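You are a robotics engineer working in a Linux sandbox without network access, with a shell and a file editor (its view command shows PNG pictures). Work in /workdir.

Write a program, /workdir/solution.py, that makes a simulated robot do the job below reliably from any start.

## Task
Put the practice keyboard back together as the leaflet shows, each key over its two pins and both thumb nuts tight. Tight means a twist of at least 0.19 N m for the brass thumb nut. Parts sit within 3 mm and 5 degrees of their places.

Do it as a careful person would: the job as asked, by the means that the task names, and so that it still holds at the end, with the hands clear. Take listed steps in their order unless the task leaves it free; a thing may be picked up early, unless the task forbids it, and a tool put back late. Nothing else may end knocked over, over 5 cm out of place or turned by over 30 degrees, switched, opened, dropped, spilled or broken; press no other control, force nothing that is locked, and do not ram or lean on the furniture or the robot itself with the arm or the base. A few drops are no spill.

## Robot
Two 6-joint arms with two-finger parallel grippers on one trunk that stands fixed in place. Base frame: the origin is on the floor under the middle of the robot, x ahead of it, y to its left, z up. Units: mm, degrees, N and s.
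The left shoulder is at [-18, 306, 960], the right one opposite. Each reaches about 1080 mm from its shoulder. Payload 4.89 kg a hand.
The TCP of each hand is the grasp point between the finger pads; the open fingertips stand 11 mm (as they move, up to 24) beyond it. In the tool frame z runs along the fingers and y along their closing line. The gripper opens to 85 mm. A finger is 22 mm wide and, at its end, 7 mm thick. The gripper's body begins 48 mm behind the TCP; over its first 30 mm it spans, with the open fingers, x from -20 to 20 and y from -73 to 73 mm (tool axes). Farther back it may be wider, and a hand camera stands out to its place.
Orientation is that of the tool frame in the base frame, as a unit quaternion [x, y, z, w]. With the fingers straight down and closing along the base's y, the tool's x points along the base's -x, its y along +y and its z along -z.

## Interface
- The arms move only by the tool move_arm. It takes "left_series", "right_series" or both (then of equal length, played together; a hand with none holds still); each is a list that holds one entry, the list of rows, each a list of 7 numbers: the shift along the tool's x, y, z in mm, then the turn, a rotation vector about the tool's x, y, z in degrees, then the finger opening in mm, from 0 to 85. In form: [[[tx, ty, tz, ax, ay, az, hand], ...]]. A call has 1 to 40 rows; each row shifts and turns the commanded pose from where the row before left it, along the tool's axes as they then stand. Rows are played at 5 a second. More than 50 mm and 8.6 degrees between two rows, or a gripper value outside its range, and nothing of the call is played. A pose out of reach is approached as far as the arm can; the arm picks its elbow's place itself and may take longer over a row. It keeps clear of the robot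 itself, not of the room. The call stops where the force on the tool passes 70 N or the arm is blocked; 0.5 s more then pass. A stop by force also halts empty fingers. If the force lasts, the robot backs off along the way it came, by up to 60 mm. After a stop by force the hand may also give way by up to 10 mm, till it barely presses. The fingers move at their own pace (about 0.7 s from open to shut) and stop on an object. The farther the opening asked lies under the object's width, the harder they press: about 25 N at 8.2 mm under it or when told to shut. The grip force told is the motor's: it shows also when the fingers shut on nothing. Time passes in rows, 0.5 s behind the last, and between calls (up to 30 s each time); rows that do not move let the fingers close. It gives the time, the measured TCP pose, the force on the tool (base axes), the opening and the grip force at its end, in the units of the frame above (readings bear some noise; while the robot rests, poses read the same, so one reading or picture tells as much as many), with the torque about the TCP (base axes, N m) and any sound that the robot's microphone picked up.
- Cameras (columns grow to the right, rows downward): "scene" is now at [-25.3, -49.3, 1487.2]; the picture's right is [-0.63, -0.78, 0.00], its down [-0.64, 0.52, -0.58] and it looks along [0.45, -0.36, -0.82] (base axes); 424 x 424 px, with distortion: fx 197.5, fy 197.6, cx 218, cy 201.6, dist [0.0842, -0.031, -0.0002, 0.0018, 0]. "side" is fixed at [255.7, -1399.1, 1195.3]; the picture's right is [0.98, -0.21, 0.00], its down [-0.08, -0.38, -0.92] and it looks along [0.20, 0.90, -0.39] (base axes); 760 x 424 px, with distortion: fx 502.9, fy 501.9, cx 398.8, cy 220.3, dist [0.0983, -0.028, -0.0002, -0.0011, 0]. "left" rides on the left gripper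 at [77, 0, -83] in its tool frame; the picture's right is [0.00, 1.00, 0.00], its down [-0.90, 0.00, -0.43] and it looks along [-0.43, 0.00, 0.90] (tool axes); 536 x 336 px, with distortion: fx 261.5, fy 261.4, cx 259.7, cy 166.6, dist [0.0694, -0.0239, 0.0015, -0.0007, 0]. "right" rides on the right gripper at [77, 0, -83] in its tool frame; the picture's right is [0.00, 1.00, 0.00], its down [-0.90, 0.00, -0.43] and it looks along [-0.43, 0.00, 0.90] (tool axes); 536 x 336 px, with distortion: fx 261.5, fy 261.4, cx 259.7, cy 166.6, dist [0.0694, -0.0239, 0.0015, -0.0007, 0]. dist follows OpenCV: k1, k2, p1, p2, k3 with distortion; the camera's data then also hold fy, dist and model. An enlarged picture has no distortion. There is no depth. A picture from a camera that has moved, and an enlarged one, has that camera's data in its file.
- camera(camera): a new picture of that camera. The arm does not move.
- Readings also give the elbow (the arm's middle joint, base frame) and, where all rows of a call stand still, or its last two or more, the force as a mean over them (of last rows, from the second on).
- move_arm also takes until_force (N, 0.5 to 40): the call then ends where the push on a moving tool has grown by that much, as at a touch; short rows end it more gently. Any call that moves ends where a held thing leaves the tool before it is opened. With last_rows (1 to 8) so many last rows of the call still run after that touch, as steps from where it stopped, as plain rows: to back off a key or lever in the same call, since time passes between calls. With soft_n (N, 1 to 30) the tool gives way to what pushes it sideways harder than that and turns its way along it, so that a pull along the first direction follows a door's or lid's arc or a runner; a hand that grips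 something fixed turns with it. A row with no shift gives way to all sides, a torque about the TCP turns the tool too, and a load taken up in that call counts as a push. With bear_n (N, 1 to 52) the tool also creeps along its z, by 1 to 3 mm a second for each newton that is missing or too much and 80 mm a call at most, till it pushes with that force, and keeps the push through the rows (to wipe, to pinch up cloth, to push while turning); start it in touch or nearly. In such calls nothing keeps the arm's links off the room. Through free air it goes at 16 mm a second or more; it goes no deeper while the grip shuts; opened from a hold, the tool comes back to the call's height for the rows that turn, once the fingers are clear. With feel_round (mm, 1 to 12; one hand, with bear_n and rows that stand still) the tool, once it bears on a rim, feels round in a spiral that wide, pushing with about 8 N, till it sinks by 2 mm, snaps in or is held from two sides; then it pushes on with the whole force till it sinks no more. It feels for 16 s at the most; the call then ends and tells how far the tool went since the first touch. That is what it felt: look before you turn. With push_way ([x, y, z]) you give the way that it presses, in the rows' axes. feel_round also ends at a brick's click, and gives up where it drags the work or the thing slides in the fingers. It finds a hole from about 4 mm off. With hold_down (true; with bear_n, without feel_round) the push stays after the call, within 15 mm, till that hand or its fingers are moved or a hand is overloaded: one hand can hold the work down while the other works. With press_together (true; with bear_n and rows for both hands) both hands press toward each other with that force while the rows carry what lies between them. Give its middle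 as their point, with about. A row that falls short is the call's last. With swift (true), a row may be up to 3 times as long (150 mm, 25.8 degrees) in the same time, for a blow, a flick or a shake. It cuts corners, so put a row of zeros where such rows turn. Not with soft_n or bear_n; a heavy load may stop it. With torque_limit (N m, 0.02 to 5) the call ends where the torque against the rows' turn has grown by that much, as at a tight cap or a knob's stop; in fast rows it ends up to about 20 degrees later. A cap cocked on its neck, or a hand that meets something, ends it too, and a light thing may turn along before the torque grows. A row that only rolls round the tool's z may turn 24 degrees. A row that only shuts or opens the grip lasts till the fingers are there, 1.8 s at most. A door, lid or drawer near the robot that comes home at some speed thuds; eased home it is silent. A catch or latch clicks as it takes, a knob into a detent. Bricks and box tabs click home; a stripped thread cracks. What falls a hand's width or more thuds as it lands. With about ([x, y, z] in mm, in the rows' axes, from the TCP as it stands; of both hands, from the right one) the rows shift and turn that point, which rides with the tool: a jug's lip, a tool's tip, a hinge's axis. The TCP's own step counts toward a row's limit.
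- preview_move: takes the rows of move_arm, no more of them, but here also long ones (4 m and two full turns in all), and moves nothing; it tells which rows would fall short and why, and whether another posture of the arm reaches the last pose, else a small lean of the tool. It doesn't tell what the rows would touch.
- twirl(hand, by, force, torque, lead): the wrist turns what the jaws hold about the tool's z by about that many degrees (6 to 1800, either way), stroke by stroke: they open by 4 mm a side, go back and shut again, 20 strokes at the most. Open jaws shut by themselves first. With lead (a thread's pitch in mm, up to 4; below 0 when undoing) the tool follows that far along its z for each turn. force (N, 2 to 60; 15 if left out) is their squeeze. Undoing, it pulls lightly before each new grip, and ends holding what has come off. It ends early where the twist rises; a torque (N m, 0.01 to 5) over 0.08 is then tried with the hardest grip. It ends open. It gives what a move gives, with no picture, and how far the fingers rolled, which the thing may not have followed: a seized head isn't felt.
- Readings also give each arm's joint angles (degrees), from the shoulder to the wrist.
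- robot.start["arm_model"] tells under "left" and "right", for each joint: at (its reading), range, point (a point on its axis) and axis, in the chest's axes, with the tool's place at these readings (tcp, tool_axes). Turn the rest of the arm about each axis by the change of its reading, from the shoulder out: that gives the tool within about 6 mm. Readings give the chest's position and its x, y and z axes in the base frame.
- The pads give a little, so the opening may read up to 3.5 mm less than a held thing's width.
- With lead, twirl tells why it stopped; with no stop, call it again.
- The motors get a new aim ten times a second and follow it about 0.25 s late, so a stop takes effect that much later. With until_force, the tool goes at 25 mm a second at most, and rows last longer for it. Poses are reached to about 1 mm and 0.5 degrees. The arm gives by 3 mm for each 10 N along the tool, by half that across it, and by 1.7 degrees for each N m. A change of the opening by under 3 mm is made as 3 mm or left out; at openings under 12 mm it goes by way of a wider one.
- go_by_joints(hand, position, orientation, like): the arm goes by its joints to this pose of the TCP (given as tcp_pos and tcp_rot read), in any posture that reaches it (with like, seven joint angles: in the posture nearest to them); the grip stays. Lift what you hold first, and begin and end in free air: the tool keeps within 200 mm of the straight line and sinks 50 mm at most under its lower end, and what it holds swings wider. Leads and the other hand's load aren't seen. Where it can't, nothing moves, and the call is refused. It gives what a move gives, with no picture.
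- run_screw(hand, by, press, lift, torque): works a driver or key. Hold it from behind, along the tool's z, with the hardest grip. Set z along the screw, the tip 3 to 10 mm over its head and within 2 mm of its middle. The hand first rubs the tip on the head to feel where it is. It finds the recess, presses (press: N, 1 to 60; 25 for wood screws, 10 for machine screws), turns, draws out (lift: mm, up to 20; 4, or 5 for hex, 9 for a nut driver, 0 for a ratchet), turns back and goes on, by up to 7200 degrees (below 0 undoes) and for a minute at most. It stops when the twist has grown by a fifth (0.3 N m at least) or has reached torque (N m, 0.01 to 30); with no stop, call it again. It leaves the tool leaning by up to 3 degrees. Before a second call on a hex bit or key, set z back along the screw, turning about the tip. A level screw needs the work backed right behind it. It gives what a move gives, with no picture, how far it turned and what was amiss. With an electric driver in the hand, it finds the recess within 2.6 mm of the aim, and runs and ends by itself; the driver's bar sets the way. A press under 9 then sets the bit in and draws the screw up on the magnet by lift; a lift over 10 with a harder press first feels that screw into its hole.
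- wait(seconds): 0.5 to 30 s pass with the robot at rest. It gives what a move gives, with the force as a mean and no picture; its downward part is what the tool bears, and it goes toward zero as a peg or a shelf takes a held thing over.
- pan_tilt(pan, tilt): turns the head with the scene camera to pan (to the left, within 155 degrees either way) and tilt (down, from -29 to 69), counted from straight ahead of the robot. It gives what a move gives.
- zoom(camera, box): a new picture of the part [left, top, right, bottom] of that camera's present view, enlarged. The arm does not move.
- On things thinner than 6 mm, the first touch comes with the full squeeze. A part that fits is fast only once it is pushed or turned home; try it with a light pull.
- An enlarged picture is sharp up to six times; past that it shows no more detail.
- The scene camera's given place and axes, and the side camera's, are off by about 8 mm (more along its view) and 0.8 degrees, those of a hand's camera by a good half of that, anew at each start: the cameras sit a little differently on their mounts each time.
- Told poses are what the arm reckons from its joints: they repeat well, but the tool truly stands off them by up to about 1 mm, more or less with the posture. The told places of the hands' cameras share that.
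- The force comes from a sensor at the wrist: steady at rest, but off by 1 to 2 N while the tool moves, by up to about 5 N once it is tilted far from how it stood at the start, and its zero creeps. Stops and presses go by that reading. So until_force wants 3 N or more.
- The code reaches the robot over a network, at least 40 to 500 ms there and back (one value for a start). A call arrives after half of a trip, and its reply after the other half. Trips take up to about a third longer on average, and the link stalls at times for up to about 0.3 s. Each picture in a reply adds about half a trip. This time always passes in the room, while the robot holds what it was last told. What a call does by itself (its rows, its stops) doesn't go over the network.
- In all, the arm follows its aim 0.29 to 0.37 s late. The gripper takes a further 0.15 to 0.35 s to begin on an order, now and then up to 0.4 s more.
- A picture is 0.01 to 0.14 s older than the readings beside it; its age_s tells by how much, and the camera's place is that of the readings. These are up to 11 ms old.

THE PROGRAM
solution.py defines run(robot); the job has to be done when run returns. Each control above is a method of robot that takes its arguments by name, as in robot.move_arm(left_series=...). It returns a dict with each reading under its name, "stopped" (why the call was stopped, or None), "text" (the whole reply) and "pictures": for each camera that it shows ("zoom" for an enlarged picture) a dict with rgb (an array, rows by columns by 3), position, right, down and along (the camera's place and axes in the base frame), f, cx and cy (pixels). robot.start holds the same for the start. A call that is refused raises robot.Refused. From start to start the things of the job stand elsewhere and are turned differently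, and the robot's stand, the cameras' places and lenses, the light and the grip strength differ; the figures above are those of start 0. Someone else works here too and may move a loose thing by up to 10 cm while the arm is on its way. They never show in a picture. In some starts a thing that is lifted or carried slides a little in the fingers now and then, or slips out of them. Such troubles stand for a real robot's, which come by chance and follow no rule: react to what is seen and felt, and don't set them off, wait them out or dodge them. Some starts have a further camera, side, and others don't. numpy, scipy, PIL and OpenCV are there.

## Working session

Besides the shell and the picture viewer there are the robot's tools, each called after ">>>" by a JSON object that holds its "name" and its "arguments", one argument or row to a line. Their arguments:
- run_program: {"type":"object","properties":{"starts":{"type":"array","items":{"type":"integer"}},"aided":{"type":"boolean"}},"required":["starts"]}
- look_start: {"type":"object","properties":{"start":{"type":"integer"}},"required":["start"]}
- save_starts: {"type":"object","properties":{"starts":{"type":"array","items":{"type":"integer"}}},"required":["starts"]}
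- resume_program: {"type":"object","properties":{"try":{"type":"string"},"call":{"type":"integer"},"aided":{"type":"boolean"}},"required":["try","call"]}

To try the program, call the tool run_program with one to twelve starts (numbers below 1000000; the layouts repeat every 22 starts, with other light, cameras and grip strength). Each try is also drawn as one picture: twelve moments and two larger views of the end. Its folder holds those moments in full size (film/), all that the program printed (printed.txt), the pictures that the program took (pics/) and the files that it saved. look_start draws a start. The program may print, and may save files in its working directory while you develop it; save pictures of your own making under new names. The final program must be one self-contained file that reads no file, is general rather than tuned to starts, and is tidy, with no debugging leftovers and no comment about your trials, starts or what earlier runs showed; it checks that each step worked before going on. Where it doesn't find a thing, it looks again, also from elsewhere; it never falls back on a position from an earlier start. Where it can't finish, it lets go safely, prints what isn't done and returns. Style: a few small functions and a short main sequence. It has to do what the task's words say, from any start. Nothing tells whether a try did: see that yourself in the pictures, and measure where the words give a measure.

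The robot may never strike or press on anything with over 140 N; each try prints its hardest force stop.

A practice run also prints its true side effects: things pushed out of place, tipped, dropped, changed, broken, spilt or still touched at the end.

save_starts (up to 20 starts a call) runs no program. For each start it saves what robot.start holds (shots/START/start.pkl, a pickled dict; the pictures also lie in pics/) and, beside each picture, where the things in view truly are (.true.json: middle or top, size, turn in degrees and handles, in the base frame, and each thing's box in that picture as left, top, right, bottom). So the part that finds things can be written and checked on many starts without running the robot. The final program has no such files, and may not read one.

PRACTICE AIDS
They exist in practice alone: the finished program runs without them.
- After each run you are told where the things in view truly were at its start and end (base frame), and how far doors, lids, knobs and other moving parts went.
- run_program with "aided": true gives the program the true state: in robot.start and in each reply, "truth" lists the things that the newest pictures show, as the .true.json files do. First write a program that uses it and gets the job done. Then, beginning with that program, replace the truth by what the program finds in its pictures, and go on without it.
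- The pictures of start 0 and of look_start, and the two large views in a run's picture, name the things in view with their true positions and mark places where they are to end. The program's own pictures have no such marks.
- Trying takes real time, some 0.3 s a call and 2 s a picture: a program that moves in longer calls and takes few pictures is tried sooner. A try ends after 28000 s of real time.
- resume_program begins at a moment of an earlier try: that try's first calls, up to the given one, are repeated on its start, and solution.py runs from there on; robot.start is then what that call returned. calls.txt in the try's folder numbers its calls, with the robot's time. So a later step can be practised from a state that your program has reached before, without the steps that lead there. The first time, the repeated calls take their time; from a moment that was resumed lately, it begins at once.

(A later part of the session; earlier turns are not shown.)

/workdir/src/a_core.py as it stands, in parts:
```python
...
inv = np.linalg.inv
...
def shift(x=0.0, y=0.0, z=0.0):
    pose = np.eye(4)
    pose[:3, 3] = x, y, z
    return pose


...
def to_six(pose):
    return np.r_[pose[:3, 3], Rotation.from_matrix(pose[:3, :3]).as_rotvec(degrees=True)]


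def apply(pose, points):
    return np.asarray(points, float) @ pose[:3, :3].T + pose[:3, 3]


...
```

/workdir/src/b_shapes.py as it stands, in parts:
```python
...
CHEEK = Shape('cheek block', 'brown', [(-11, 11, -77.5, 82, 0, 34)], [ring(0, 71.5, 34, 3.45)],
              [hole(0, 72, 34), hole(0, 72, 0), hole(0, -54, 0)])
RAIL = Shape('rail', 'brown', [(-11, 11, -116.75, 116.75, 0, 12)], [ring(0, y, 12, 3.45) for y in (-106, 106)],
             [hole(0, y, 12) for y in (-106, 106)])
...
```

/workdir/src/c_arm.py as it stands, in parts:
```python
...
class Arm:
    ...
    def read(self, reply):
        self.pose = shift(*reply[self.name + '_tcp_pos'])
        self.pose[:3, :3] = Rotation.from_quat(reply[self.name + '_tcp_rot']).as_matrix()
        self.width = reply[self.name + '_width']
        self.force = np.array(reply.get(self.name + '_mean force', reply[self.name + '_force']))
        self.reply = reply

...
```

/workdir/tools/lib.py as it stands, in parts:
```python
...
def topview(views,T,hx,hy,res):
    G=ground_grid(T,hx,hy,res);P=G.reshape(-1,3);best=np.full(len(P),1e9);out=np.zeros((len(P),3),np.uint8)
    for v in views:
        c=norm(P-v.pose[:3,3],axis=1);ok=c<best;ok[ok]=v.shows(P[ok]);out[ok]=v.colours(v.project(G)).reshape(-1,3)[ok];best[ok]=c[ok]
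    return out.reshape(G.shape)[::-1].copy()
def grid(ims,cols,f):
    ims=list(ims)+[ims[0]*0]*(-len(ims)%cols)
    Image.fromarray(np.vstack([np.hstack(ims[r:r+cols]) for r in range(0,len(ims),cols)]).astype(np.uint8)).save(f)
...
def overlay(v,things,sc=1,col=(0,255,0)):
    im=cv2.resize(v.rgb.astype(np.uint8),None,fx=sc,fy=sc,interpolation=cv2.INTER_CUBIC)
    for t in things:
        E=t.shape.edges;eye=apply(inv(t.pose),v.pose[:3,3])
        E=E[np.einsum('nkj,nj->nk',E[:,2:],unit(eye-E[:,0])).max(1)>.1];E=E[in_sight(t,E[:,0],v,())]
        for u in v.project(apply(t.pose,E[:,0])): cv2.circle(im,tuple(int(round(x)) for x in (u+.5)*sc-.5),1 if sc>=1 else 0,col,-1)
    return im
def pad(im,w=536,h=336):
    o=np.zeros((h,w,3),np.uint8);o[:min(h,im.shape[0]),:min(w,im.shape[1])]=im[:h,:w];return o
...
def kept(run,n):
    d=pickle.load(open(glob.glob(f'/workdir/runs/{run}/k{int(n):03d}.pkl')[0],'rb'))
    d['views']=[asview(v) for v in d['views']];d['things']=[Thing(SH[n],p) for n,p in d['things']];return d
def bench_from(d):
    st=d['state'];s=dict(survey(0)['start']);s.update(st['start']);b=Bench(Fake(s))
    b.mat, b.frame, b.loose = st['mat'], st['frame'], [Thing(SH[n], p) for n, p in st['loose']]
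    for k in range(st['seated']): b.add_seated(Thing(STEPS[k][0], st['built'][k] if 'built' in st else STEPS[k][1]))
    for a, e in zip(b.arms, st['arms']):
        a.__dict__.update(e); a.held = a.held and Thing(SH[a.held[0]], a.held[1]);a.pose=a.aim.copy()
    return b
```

>>> {"name": "run_program", "arguments": {
  "starts": [66,70,71,72,74,77,79,80,84,87,90,97]
}}

```text
start 66: the program ran to its end; ended at 1514 s after 1216 calls; force stops 0; side effects: none; picture: runs/033_start66/film.png
truly, at the start (base frame, mm): key frame middle [479.0, -528.0, 798.0], turned -90.0 degrees; red dot key middle [386.0, -235.0, 769.0], turned -90.0 degrees; black key middle [374.0, -707.0, 775.0], turned -90.0 degrees; orange dot key middle [661.0, -280.0, 769.0], turned 85.0 degrees; black key middle [374.0, -755.0, 775.0], turned -90.0 degrees; yellow dot key middle [387.0, -123.0, 769.0], turned -90.0 degrees; green dot key middle [333.0, -407.0, 769.0], turned -175.0 degrees; black key middle [374.0, -803.0, 775.0], turned -90.0 degrees; teal dot key middle [576.0, -236.0, 769.0], turned -90.0 degrees; black key middle [374.0, -851.0, 775.0], turned -90.0 degrees; blue dot key middle [386.0, -179.0, 769.0], turned -90.0 degrees; black key middle [373.0, -899.0, 775.0], turned -90.0 degrees; purple dot key middle [576.0, -348.0, 769.0], turned -90.0 degrees; wide red dot key middle [386.0, -291.0, 769.0], turned -90.0 degrees; contact strip middle [482.0, -877.0, 764.0], turned 100.0 degrees; cheek block middle [576.0, -180.0, 776.0], turned -90.0 degrees
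truly, at the end (base frame, mm): key frame middle [479.0, -527.0, 798.0], turned -90.0 degrees; red dot key middle [479.0, -445.0, 799.0], turned -90.0 degrees; black key middle [505.0, -482.0, 805.0], turned -90.0 degrees; orange dot key middle [481.0, -469.0, 799.0], turned -90.0 degrees; black key middle [504.0, -454.0, 805.0], turned -90.0 degrees; yellow dot key middle [480.0, -492.0, 799.0], turned -90.0 degrees; green dot key middle [481.0, -515.0, 799.0], turned -90.0 degrees; black key middle [505.0, -524.0, 805.0], turned -90.0 degrees; teal dot key middle [481.0, -538.0, 799.0], turned -90.0 degrees; black key middle [505.0, -551.0, 805.0], turned -90.0 degrees; blue dot key middle [482.0, -562.0, 799.0], turned -90.0 degrees; black key middle [505.0, -577.0, 805.0], turned -90.0 degrees; purple dot key middle [480.0, -586.0, 799.0], turned -90.0 degrees; wide red dot key middle [482.0, -609.0, 799.0], turned -90.0 degrees; contact strip middle [493.0, -527.0, 782.0], turned 90.0 degrees; cheek block middle [481.0, -422.0, 794.0], turned -90.0 degrees
Mishap: the fingers met something on their way to the yellow dot key.
Mishap: the black key does not go over its pins.
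A thumb nut took a twist of 0.27 N m.
A thumb nut took a twist of 0.45 N m.
The keyboard is together and both thumb nuts are tight.

start 70: the program ran to its end; ended at 1926 s after 1148 calls; force stops 0; side effects: none; picture: runs/033_start70/film.png
truly, at the start (base frame, mm): key frame middle [659.0, 16.0, 798.0], turned -45.0 degrees; red dot key middle [388.0, 159.0, 769.0], turned -45.0 degrees; black key middle [712.0, -185.0, 775.0], turned -45.0 degrees; orange dot key middle [563.0, 252.0, 769.0], turned -45.0 degrees; black key middle [746.0, -219.0, 775.0], turned -45.0 degrees; yellow dot key middle [309.0, 238.0, 769.0], turned -45.0 degrees; green dot key middle [504.0, -53.0, 769.0], turned 41.0 degrees; black key middle [779.0, -253.0, 775.0], turned -45.0 degrees; teal dot key middle [523.0, 292.0, 769.0], turned -45.0 degrees; black key middle [813.0, -287.0, 775.0], turned -45.0 degrees; blue dot key middle [324.0, 194.0, 769.0], turned 139.0 degrees; black key middle [892.0, -335.0, 775.0], turned -117.0 degrees; purple dot key middle [602.0, 213.0, 769.0], turned -45.0 degrees; wide red dot key middle [427.0, 119.0, 769.0], turned -45.0 degrees; contact strip middle [875.0, -178.0, 764.0], turned -45.0 degrees; cheek block middle [504.0, 366.0, 776.0], turned 141.0 degrees
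truly, at the end (base frame, mm): key frame middle [660.0, 17.0, 798.0], turned -45.0 degrees; red dot key middle [603.0, 77.0, 799.0], turned -45.0 degrees; black key middle [647.0, 67.0, 805.0], turned -45.0 degrees; orange dot key middle [620.0, 61.0, 799.0], turned -45.0 degrees; black key middle [627.0, 87.0, 805.0], turned -45.0 degrees; yellow dot key middle [635.0, 43.0, 799.0], turned -45.0 degrees; green dot key middle [653.0, 27.0, 799.0], turned -45.0 degrees; black key middle [675.0, 37.0, 805.0], turned -45.0 degrees; teal dot key middle [670.0, 10.0, 799.0], turned -46.0 degrees; black key middle [713.0, -1.0, 805.0], turned -45.0 degrees; blue dot key middle [686.0, -7.0, 799.0], turned -45.0 degrees; black key middle [694.0, 19.0, 805.0], turned -45.0 degrees; purple dot key middle [702.0, -23.0, 799.0], turned -45.0 degrees; wide red dot key middle [719.0, -40.0, 799.0], turned -46.0 degrees; contact strip middle [670.0, 27.0, 782.0], turned -45.0 degrees; cheek block middle [586.0, 93.0, 794.0], turned -45.0 degrees
Mishap: the left arm was stopped in row 15 (left hand): the held thing left the tool; the commanded pose is now the measured one.
Mishap: the rail is no longer where it was.
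A thumb nut took a twist of 0.30 N m.
A thumb nut took a twist of 0.26 N m.
The keyboard is together and both thumb nuts are tight.

start 71: the program ran to its end; ended at 1597 s after 989 calls; force stops 0; side effects: none; picture: runs/033_start71/film.png
truly, at the start (base frame, mm): key frame middle [601.0, -105.0, 798.0], turned 25.0 degrees; red dot key middle [540.0, 192.0, 769.0], turned -90.0 degrees; black key middle [529.0, -280.0, 775.0], turned -90.0 degrees; orange dot key middle [730.0, 136.0, 769.0], turned -90.0 degrees; black key middle [529.0, -328.0, 775.0], turned -90.0 degrees; yellow dot key middle [502.0, 336.0, 769.0], turned 76.0 degrees; green dot key middle [540.0, 80.0, 769.0], turned -90.0 degrees; black key middle [529.0, -376.0, 775.0], turned -90.0 degrees; teal dot key middle [787.0, 175.0, 769.0], turned 91.0 degrees; black key middle [529.0, -424.0, 775.0], turned -90.0 degrees; blue dot key middle [522.0, 267.0, 769.0], turned -90.0 degrees; black key middle [542.0, -487.0, 775.0], turned -101.0 degrees; purple dot key middle [730.0, 80.0, 769.0], turned -90.0 degrees; wide red dot key middle [540.0, 136.0, 769.0], turned -90.0 degrees; contact strip middle [650.0, -390.0, 764.0], turned -90.0 degrees; cheek block middle [790.0, 286.0, 776.0], turned 92.0 degrees
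truly, at the end (base frame, mm): key frame middle [600.0, -104.0, 798.0], turned 26.0 degrees; red dot key middle [526.0, -138.0, 799.0], turned 26.0 degrees; black key middle [549.0, -100.0, 805.0], turned 26.0 degrees; orange dot key middle [546.0, -127.0, 799.0], turned 26.0 degrees; black key middle [523.0, -111.0, 805.0], turned 26.0 degrees; yellow dot key middle [568.0, -118.0, 799.0], turned 26.0 degrees; green dot key middle [588.0, -107.0, 799.0], turned 26.0 degrees; black key middle [586.0, -82.0, 805.0], turned 25.0 degrees; teal dot key middle [609.0, -97.0, 799.0], turned 26.0 degrees; black key middle [610.0, -71.0, 805.0], turned 25.0 degrees; blue dot key middle [631.0, -87.0, 799.0], turned 26.0 degrees; black key middle [634.0, -60.0, 805.0], turned 26.0 degrees; purple dot key middle [652.0, -77.0, 799.0], turned 26.0 degrees; wide red dot key middle [673.0, -66.0, 799.0], turned 26.0 degrees; contact strip middle [593.0, -91.0, 782.0], turned 26.0 degrees; cheek block middle [695.0, -56.0, 794.0], turned 25.0 degrees
Mishap: the right arm was stopped in row 5 (right hand): the held thing left the tool; the commanded pose is now the measured one.
A thumb nut took a twist of 0.31 N m.
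A thumb nut took a twist of 0.23 N m.
The keyboard is together and both thumb nuts are tight.

start 72: the program ran to its end; ended at 1544 s after 880 calls; force stops 0; side effects: none; picture: runs/033_start72/film.png
truly, at the start (base frame, mm): key frame middle [483.0, -600.0, 798.0], turned -90.0 degrees; red dot key middle [390.0, -308.0, 769.0], turned -90.0 degrees; black key middle [379.0, -780.0, 775.0], turned -90.0 degrees; orange dot key middle [653.0, -362.0, 769.0], turned -91.0 degrees; black key middle [399.0, -824.0, 775.0], turned -106.0 degrees; yellow dot key middle [390.0, -196.0, 769.0], turned -90.0 degrees; green dot key middle [390.0, -420.0, 769.0], turned -90.0 degrees; black key middle [379.0, -876.0, 775.0], turned -90.0 degrees; teal dot key middle [580.0, -308.0, 769.0], turned -90.0 degrees; black key middle [379.0, -924.0, 775.0], turned -90.0 degrees; blue dot key middle [390.0, -252.0, 769.0], turned -90.0 degrees; black key middle [379.0, -972.0, 775.0], turned -90.0 degrees; purple dot key middle [580.0, -420.0, 769.0], turned -90.0 degrees; wide red dot key middle [390.0, -364.0, 769.0], turned -90.0 degrees; contact strip middle [498.0, -881.0, 764.0], turned -84.0 degrees; cheek block middle [580.0, -252.0, 776.0], turned -90.0 degrees
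truly, at the end (base frame, mm): key frame middle [483.0, -599.0, 798.0], turned -90.0 degrees; red dot key middle [484.0, -517.0, 799.0], turned -89.0 degrees; black key middle [508.0, -649.0, 805.0], turned -90.0 degrees; orange dot key middle [486.0, -541.0, 799.0], turned -90.0 degrees; black key middle [509.0, -622.0, 805.0], turned -90.0 degrees; yellow dot key middle [486.0, -564.0, 799.0], turned -90.0 degrees; green dot key middle [486.0, -587.0, 799.0], turned -90.0 degrees; black key middle [509.0, -526.0, 805.0], turned -89.0 degrees; teal dot key middle [485.0, -611.0, 799.0], turned -90.0 degrees; black key middle [509.0, -554.0, 805.0], turned -90.0 degrees; blue dot key middle [486.0, -634.0, 799.0], turned -90.0 degrees; black key middle [509.0, -595.0, 805.0], turned -90.0 degrees; purple dot key middle [486.0, -658.0, 799.0], turned -89.0 degrees; wide red dot key middle [487.0, -682.0, 799.0], turned -90.0 degrees; contact strip middle [499.0, -600.0, 782.0], turned -90.0 degrees; cheek block middle [485.0, -705.0, 794.0], turned -90.0 degrees
Mishap: the fingers missed the blue dot key.
A thumb nut took a twist of 0.39 N m.
A thumb nut took a twist of 0.42 N m.
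The keyboard is together and both thumb nuts are tight.

start 74: the program ran to its end; ended at 2227 s after 2205 calls; force stops 0; side effects: none; picture: runs/033_start74/film.png
truly, at the start (base frame, mm): key frame middle [692.0, -88.0, 798.0], turned -45.0 degrees; red dot key middle [421.0, 54.0, 769.0], turned -45.0 degrees; black key middle [745.0, -289.0, 775.0], turned -45.0 degrees; orange dot key middle [595.0, 148.0, 769.0], turned -45.0 degrees; black key middle [779.0, -323.0, 775.0], turned -45.0 degrees; yellow dot key middle [342.0, 134.0, 769.0], turned -45.0 degrees; green dot key middle [516.0, -141.0, 769.0], turned 72.0 degrees; black key middle [813.0, -357.0, 775.0], turned -45.0 degrees; teal dot key middle [555.0, 188.0, 769.0], turned -45.0 degrees; black key middle [846.0, -391.0, 775.0], turned -45.0 degrees; blue dot key middle [381.0, 94.0, 769.0], turned -45.0 degrees; black key middle [880.0, -425.0, 775.0], turned -45.0 degrees; purple dot key middle [634.0, 108.0, 769.0], turned -45.0 degrees; wide red dot key middle [460.0, 14.0, 769.0], turned -45.0 degrees; contact strip middle [853.0, -277.0, 764.0], turned 133.0 degrees; cheek block middle [516.0, 228.0, 776.0], turned -45.0 degrees
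truly, at the end (base frame, mm): key frame middle [692.0, -88.0, 798.0], turned -45.0 degrees; red dot key middle [636.0, -28.0, 799.0], turned -45.0 degrees; black key middle [678.0, -38.0, 805.0], turned -45.0 degrees; orange dot key middle [653.0, -44.0, 799.0], turned -46.0 degrees; black key middle [708.0, -67.0, 805.0], turned -45.0 degrees; yellow dot key middle [668.0, -61.0, 799.0], turned -45.0 degrees; green dot key middle [686.0, -78.0, 799.0], turned -45.0 degrees; black key middle [658.0, -18.0, 805.0], turned -46.0 degrees; teal dot key middle [702.0, -94.0, 799.0], turned -45.0 degrees; black key middle [726.0, -87.0, 805.0], turned -46.0 degrees; blue dot key middle [719.0, -111.0, 799.0], turned -45.0 degrees; black key middle [745.0, -106.0, 805.0], turned -45.0 degrees; purple dot key middle [735.0, -127.0, 799.0], turned -45.0 degrees; wide red dot key middle [751.0, -144.0, 799.0], turned -45.0 degrees; contact strip middle [702.0, -77.0, 782.0], turned 135.0 degrees; cheek block middle [618.0, -11.0, 794.0], turned -45.0 degrees
Mishap: the teal dot key is no longer where it was.
Mishap: the black key does not go over its pins.
Mishap: the rail was not found.
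Mishap: the rail was not found.
Mishap: the rail is no longer where it was.
Mishap: the rail is no longer where it was.
Mishap: the rail is no longer where it was.
Mishap: the rail is no longer where it was.
Mishap: the rail is no longer where it was.
Mishap: the rail was not found.
Mishap: the rail was not found.
Mishap: the rail was not found.
Mishap: the rail was not found.
Mishap: the rail was not found.
Mishap: the rail was not found.
Mishap: the rail was not found.
Not done: seating the rail, seating the thumb nut, seating the thumb nut, tightening a thumb nut, tightening a thumb nut.

start 77: the program ran to its end; ended at 1706 s after 1225 calls; force stops 0; side effects: none; picture: runs/033_start77/film.png
truly, at the start (base frame, mm): key frame middle [581.0, -107.0, 798.0], turned 123.0 degrees; red dot key middle [540.0, 192.0, 769.0], turned -90.0 degrees; black key middle [529.0, -280.0, 775.0], turned -90.0 degrees; orange dot key middle [730.0, 136.0, 769.0], turned -90.0 degrees; black key middle [516.0, -334.0, 775.0], turned 73.0 degrees; yellow dot key middle [540.0, 304.0, 769.0], turned -90.0 degrees; green dot key middle [540.0, 80.0, 769.0], turned -90.0 degrees; black key middle [529.0, -376.0, 775.0], turned -90.0 degrees; teal dot key middle [730.0, 192.0, 769.0], turned -90.0 degrees; black key middle [504.0, -423.0, 775.0], turned 69.0 degrees; blue dot key middle [540.0, 248.0, 769.0], turned -90.0 degrees; black key middle [551.0, -519.0, 775.0], turned -81.0 degrees; purple dot key middle [847.0, 99.0, 767.0], turned 91.0 degrees; wide red dot key middle [540.0, 136.0, 769.0], turned -90.0 degrees; contact strip middle [650.0, -390.0, 764.0], turned -90.0 degrees; cheek block middle [730.0, 248.0, 776.0], turned -90.0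 degrees
truly, at the end (base frame, mm): key frame middle [580.0, -107.0, 798.0], turned 123.0 degrees; red dot key middle [624.0, -177.0, 799.0], turned 124.0 degrees; black key middle [561.0, -124.0, 805.0], turned 123.0 degrees; orange dot key middle [611.0, -157.0, 799.0], turned 123.0 degrees; black key middle [546.0, -102.0, 805.0], turned 123.0 degrees; yellow dot key middle [598.0, -138.0, 799.0], turned 123.0 degrees; green dot key middle [584.0, -118.0, 799.0], turned 123.0 degrees; black key middle [531.0, -79.0, 805.0], turned 124.0 degrees; teal dot key middle [572.0, -99.0, 799.0], turned 123.0 degrees; black key middle [583.0, -158.0, 805.0], turned 124.0 degrees; blue dot key middle [559.0, -79.0, 799.0], turned 123.0 degrees; black key middle [599.0, -182.0, 805.0], turned 124.0 degrees; purple dot key middle [546.0, -59.0, 799.0], turned 124.0 degrees; wide red dot key middle [533.0, -39.0, 799.0], turned 123.0 degrees; contact strip middle [567.0, -116.0, 782.0], turned -57.0 degrees; cheek block middle [636.0, -197.0, 794.0], turned 123.0 degrees
Mishap: the right arm was stopped in row 5 (right hand): the held thing left the tool; the commanded pose is now the measured one.
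Mishap: the left arm was stopped in row 6 (left hand): the held thing left the tool; the commanded pose is now the measured one.
Mishap: the left arm was stopped in row 5 (left hand): the held thing left the tool; the commanded pose is now the measured one.
A thumb nut took a twist of 0.38 N m.
A thumb nut took a twist of 0.39 N m.
The keyboard is together and both thumb nuts are tight.

start 79: the program ran to its end; ended at 1646 s after 1316 calls; force stops 0; side effects: none; picture: runs/033_start79/film.png
truly, at the start (base frame, mm): key frame middle [689.0, -119.0, 798.0], turned -134.0 degrees; red dot key middle [423.0, 129.0, 769.0], turned -45.0 degrees; black key middle [749.0, -213.0, 775.0], turned -45.0 degrees; orange dot key middle [597.0, 223.0, 769.0], turned -45.0 degrees; black key middle [802.0, -229.0, 775.0], turned 157.0 degrees; yellow dot key middle [344.0, 208.0, 769.0], turned -45.0 degrees; green dot key middle [524.0, -25.0, 769.0], turned -71.0 degrees; black key middle [817.0, -281.0, 775.0], turned -45.0 degrees; teal dot key middle [557.0, 263.0, 769.0], turned -45.0 degrees; black key middle [850.0, -315.0, 775.0], turned -45.0 degrees; blue dot key middle [383.0, 168.0, 769.0], turned -45.0 degrees; black key middle [884.0, -349.0, 775.0], turned -45.0 degrees; purple dot key middle [636.0, 184.0, 769.0], turned -45.0 degrees; wide red dot key middle [489.0, 74.0, 769.0], turned 134.0 degrees; contact strip middle [748.0, -341.0, 761.0], turned 135.0 degrees; cheek block middle [631.0, 373.0, 767.0], turned -133.0 degrees
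truly, at the end (base frame, mm): key frame middle [689.0, -119.0, 798.0], turned -134.0 degrees; red dot key middle [748.0, -62.0, 799.0], turned -134.0 degrees; black key middle [672.0, -172.0, 805.0], turned -134.0 degrees; orange dot key middle [731.0, -79.0, 799.0], turned -134.0 degrees; black key middle [710.0, -135.0, 805.0], turned -135.0 degrees; yellow dot key middle [715.0, -95.0, 799.0], turned -134.0 degrees; green dot key middle [699.0, -112.0, 799.0], turned -134.0 degrees; black key middle [692.0, -154.0, 805.0], turned -134.0 degrees; teal dot key middle [682.0, -128.0, 799.0], turned -134.0 degrees; black key middle [759.0, -84.0, 805.0], turned -134.0 degrees; blue dot key middle [666.0, -146.0, 799.0], turned -134.0 degrees; black key middle [738.0, -104.0, 805.0], turned -134.0 degrees; purple dot key middle [649.0, -163.0, 799.0], turned -134.0 degrees; wide red dot key middle [633.0, -179.0, 799.0], turned -134.0 degrees; contact strip middle [700.0, -130.0, 782.0], turned -134.0 degrees; cheek block middle [617.0, -197.0, 794.0], turned -134.0 degrees
A thumb nut took a twist of 0.42 N m.
A thumb nut took a twist of 0.45 N m.
The keyboard is together and both thumb nuts are tight.

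start 80: the program ran to its end; ended at 1511 s after 1004 calls; force stops 0; side effects: none; picture: runs/033_start80/film.png
truly, at the start (base frame, mm): key frame middle [662.0, -11.0, 798.0], turned 35.0 degrees; red dot key middle [423.0, 129.0, 769.0], turned -45.0 degrees; black key middle [706.0, -151.0, 775.0], turned 139.0 degrees; orange dot key middle [597.0, 223.0, 769.0], turned -45.0 degrees; black key middle [780.0, -229.0, 775.0], turned 92.0 degrees; yellow dot key middle [288.0, 233.0, 761.0], turned -168.0 degrees; green dot key middle [502.0, 49.0, 769.0], turned -45.0 degrees; black key middle [817.0, -281.0, 775.0], turned -45.0 degrees; teal dot key middle [557.0, 263.0, 769.0], turned -45.0 degrees; black key middle [850.0, -315.0, 775.0], turned -45.0 degrees; blue dot key middle [383.0, 168.0, 769.0], turned -45.0 degrees; black key middle [884.0, -349.0, 775.0], turned -45.0 degrees; purple dot key middle [636.0, 184.0, 769.0], turned -45.0 degrees; wide red dot key middle [462.0, 89.0, 769.0], turned -45.0 degrees; contact strip middle [974.0, -279.0, 764.0], turned 124.0 degrees; cheek block middle [518.0, 303.0, 776.0], turned -45.0 degrees
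truly, at the end (base frame, mm): key frame middle [662.0, -10.0, 798.0], turned 35.0 degrees; red dot key middle [593.0, -56.0, 799.0], turned 35.0 degrees; black key middle [611.0, -16.0, 805.0], turned 35.0 degrees; orange dot key middle [612.0, -42.0, 799.0], turned 35.0 degrees; black key middle [666.0, 24.0, 805.0], turned 36.0 degrees; yellow dot key middle [632.0, -29.0, 799.0], turned 35.0 degrees; green dot key middle [651.0, -15.0, 799.0], turned 35.0 degrees; black key middle [688.0, 39.0, 805.0], turned 35.0 degrees; teal dot key middle [670.0, -2.0, 799.0], turned 35.0 degrees; black key middle [588.0, -31.0, 805.0], turned 35.0 degrees; blue dot key middle [689.0, 11.0, 799.0], turned 35.0 degrees; black key middle [644.0, 9.0, 805.0], turned 35.0 degrees; purple dot key middle [708.0, 25.0, 799.0], turned 35.0 degrees; wide red dot key middle [727.0, 39.0, 799.0], turned 35.0 degrees; contact strip middle [653.0, 1.0, 782.0], turned -145.0 degrees; cheek block middle [574.0, -71.0, 794.0], turned 35.0 degrees
A thumb nut took a twist of 0.46 N m.
A thumb nut took a twist of 0.45 N m.
The keyboard is together and both thumb nuts are tight.

start 84: the program ran to its end; ended at 1420 s after 976 calls; force stops 0; side effects: none; picture: runs/033_start84/film.png
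truly, at the start (base frame, mm): key frame middle [660.0, -38.0, 798.0], turned 105.0 degrees; red dot key middle [423.0, 129.0, 769.0], turned -45.0 degrees; black key middle [749.0, -213.0, 775.0], turned -45.0 degrees; orange dot key middle [597.0, 223.0, 769.0], turned -45.0 degrees; black key middle [783.0, -247.0, 775.0], turned -45.0 degrees; yellow dot key middle [344.0, 208.0, 769.0], turned -45.0 degrees; green dot key middle [502.0, 49.0, 769.0], turned -45.0 degrees; black key middle [817.0, -281.0, 775.0], turned -45.0 degrees; teal dot key middle [557.0, 263.0, 769.0], turned -45.0 degrees; black key middle [850.0, -315.0, 775.0], turned -45.0 degrees; blue dot key middle [383.0, 168.0, 769.0], turned -45.0 degrees; black key middle [933.0, -351.0, 775.0], turned 57.0 degrees; purple dot key middle [636.0, 184.0, 769.0], turned -45.0 degrees; wide red dot key middle [462.0, 89.0, 769.0], turned -45.0 degrees; contact strip middle [912.0, -205.0, 764.0], turned -45.0 degrees; cheek block middle [518.0, 303.0, 776.0], turned -45.0 degrees
truly, at the end (base frame, mm): key frame middle [659.0, -38.0, 798.0], turned 105.0 degrees; red dot key middle [678.0, -119.0, 799.0], turned 105.0 degrees; black key middle [654.0, -115.0, 805.0], turned 105.0 degrees; orange dot key middle [672.0, -95.0, 799.0], turned 105.0 degrees; black key middle [636.0, -48.0, 805.0], turned 106.0 degrees; yellow dot key middle [667.0, -73.0, 799.0], turned 105.0 degrees; green dot key middle [660.0, -51.0, 799.0], turned 105.0 degrees; black key middle [646.0, -88.0, 805.0], turned 106.0 degrees; teal dot key middle [654.0, -28.0, 799.0], turned 105.0 degrees; black key middle [622.0, 4.0, 805.0], turned 105.0 degrees; blue dot key middle [649.0, -5.0, 799.0], turned 105.0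 degrees; black key middle [629.0, -22.0, 805.0], turned 105.0 degrees; purple dot key middle [642.0, 17.0, 799.0], turned 105.0 degrees; wide red dot key middle [636.0, 41.0, 799.0], turned 105.0 degrees; contact strip middle [645.0, -43.0, 782.0], turned 105.0 degrees; cheek block middle [685.0, -141.0, 794.0], turned 105.0 degrees
A thumb nut took a twist of 0.28 N m.
A thumb nut took a twist of 0.40 N m.
The keyboard is together and both thumb nuts are tight.

start 87: the program ran to its end; ended at 1428 s after 1114 calls; force stops 0; side effects: none; picture: runs/033_start87/film.png
truly, at the start (base frame, mm): key frame middle [677.0, -243.0, 798.0], turned -42.0 degrees; red dot key middle [458.0, -48.0, 769.0], turned -45.0 degrees; black key middle [885.0, -254.0, 775.0], turned -132.0 degrees; orange dot key middle [632.0, 47.0, 769.0], turned -45.0 degrees; black key middle [818.0, -424.0, 775.0], turned -45.0 degrees; yellow dot key middle [379.0, 31.0, 769.0], turned -45.0 degrees; green dot key middle [537.0, -127.0, 769.0], turned -45.0 degrees; black key middle [852.0, -458.0, 775.0], turned -45.0 degrees; teal dot key middle [704.0, 168.0, 766.0], turned -45.0 degrees; black key middle [886.0, -492.0, 775.0], turned -45.0 degrees; blue dot key middle [419.0, -8.0, 769.0], turned -45.0 degrees; black key middle [920.0, -526.0, 775.0], turned -45.0 degrees; purple dot key middle [672.0, 7.0, 769.0], turned -45.0 degrees; wide red dot key middle [498.0, -88.0, 769.0], turned -45.0 degrees; contact strip middle [948.0, -382.0, 764.0], turned -45.0 degrees; cheek block middle [637.0, 196.0, 775.0], turned 111.0 degrees
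truly, at the end (base frame, mm): key frame middle [678.0, -243.0, 798.0], turned -42.0 degrees; red dot key middle [617.0, -186.0, 799.0], turned -42.0 degrees; black key middle [641.0, -175.0, 805.0], turned -42.0 degrees; orange dot key middle [635.0, -203.0, 799.0], turned -42.0 degrees; black key middle [692.0, -221.0, 805.0], turned -42.0 degrees; yellow dot key middle [653.0, -217.0, 799.0], turned -42.0 degrees; green dot key middle [671.0, -233.0, 799.0], turned -42.0 degrees; black key middle [661.0, -194.0, 805.0], turned -42.0 degrees; teal dot key middle [687.0, -249.0, 799.0], turned -42.0 degrees; black key middle [712.0, -240.0, 805.0], turned -43.0 degrees; blue dot key middle [705.0, -265.0, 799.0], turned -42.0 degrees; black key middle [732.0, -257.0, 805.0], turned -41.0 degrees; purple dot key middle [723.0, -281.0, 799.0], turned -42.0 degrees; wide red dot key middle [740.0, -296.0, 799.0], turned -42.0 degrees; contact strip middle [688.0, -232.0, 782.0], turned -42.0 degrees; cheek block middle [758.0, -312.0, 794.0], turned -42.0 degrees
Mishap: the fingers missed the blue dot key.
A thumb nut took a twist of 0.32 N m.
A thumb nut took a twist of 0.44 N m.
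The keyboard is together and both thumb nuts are tight.

start 90: the program ran to its end; ended at 1814 s after 1179 calls; force stops 0; side effects: none; picture: runs/033_start90/film.png
truly, at the start (base frame, mm): key frame middle [672.0, -135.0, 798.0], turned -58.0 degrees; red dot key middle [423.0, 58.0, 769.0], turned -45.0 degrees; black key middle [749.0, -284.0, 775.0], turned -45.0 degrees; orange dot key middle [612.0, 176.0, 769.0], turned -41.0 degrees; black key middle [783.0, -318.0, 775.0], turned -45.0 degrees; yellow dot key middle [344.0, 137.0, 769.0], turned -45.0 degrees; green dot key middle [491.0, -50.0, 769.0], turned -35.0 degrees; black key middle [817.0, -352.0, 775.0], turned -45.0 degrees; teal dot key middle [557.0, 192.0, 769.0], turned -45.0 degrees; black key middle [850.0, -386.0, 775.0], turned -45.0 degrees; blue dot key middle [383.0, 98.0, 769.0], turned -45.0 degrees; black key middle [884.0, -420.0, 775.0], turned -45.0 degrees; purple dot key middle [636.0, 113.0, 769.0], turned -45.0 degrees; wide red dot key middle [462.0, 18.0, 769.0], turned -45.0 degrees; contact strip middle [912.0, -276.0, 764.0], turned -45.0 degrees; cheek block middle [518.0, 232.0, 776.0], turned -45.0 degrees
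truly, at the end (base frame, mm): key frame middle [672.0, -134.0, 798.0], turned -58.0 degrees; red dot key middle [631.0, -64.0, 799.0], turned -58.0 degrees; black key middle [670.0, -83.0, 805.0], turned -58.0 degrees; orange dot key middle [643.0, -84.0, 799.0], turned -58.0 degrees; black key middle [693.0, -118.0, 805.0], turned -58.0 degrees; yellow dot key middle [656.0, -103.0, 799.0], turned -58.0 degrees; green dot key middle [668.0, -124.0, 799.0], turned -58.0 degrees; black key middle [721.0, -163.0, 805.0], turned -58.0 degrees; teal dot key middle [680.0, -143.0, 799.0], turned -59.0 degrees; black key middle [706.0, -141.0, 805.0], turned -59.0 degrees; blue dot key middle [693.0, -164.0, 799.0], turned -58.0 degrees; black key middle [655.0, -59.0, 805.0], turned -58.0 degrees; purple dot key middle [705.0, -183.0, 799.0], turned -58.0 degrees; wide red dot key middle [718.0, -204.0, 799.0], turned -58.0 degrees; contact strip middle [685.0, -126.0, 782.0], turned -58.0 degrees; cheek block middle [619.0, -43.0, 794.0], turned -58.0 degrees
Mishap: the contact strip is no longer where it was.
A thumb nut took a twist of 0.35 N m.
A thumb nut took a twist of 0.50 N m.
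The keyboard is together and both thumb nuts are tight.

start 97: the program ran to its end; ended at 2091 s after 2240 calls; force stops 0; side effects: none; picture: runs/033_start97/film.png
truly, at the start (base frame, mm): key frame middle [680.0, -147.0, 798.0], turned -50.0 degrees; red dot key middle [494.0, 58.0, 769.0], turned -45.0 degrees; black key middle [819.0, -284.0, 775.0], turned -45.0 degrees; orange dot key middle [668.0, 153.0, 769.0], turned -45.0 degrees; black key middle [853.0, -318.0, 775.0], turned -45.0 degrees; yellow dot key middle [414.0, 137.0, 769.0], turned -45.0 degrees; green dot key middle [573.0, -21.0, 769.0], turned -45.0 degrees; black key middle [884.0, -343.0, 775.0], turned 123.0 degrees; teal dot key middle [384.0, 181.0, 760.0], turned 46.0 degrees; black key middle [921.0, -386.0, 775.0], turned -45.0 degrees; blue dot key middle [454.0, 98.0, 769.0], turned -45.0 degrees; black key middle [996.0, -427.0, 775.0], turned -120.0 degrees; purple dot key middle [707.0, 113.0, 769.0], turned -45.0 degrees; wide red dot key middle [533.0, 18.0, 769.0], turned -45.0 degrees; contact strip middle [1104.0, -208.0, 764.0], turned -50.0 degrees; cheek block middle [588.0, 232.0, 776.0], turned -45.0 degrees
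truly, at the end (base frame, mm): key frame middle [680.0, -147.0, 798.0], turned -49.0 degrees; red dot key middle [628.0, -83.0, 799.0], turned -50.0 degrees; black key middle [653.0, -74.0, 805.0], turned -50.0 degrees; orange dot key middle [644.0, -101.0, 799.0], turned -49.0 degrees; black key middle [732.0, -168.0, 805.0], turned -49.0 degrees; yellow dot key middle [659.0, -118.0, 799.0], turned -49.0 degrees; green dot key middle [675.0, -136.0, 799.0], turned -49.0 degrees; black key middle [714.0, -148.0, 805.0], turned -50.0 degrees; teal dot key middle [689.0, -154.0, 799.0], turned -49.0 degrees; black key middle [698.0, -127.0, 805.0], turned -50.0 degrees; blue dot key middle [705.0, -172.0, 799.0], turned -49.0 degrees; black key middle [670.0, -96.0, 805.0], turned -49.0 degrees; purple dot key middle [720.0, -190.0, 799.0], turned -49.0 degrees; wide red dot key middle [735.0, -207.0, 799.0], turned -49.0 degrees; contact strip middle [692.0, -137.0, 782.0], turned -49.0 degrees; cheek block middle [613.0, -64.0, 794.0], turned -49.0 degrees
A thumb nut took a twist of 0.39 N m.
A thumb nut took a twist of 0.24 N m.
The keyboard is together and both thumb nuts are tight.
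```

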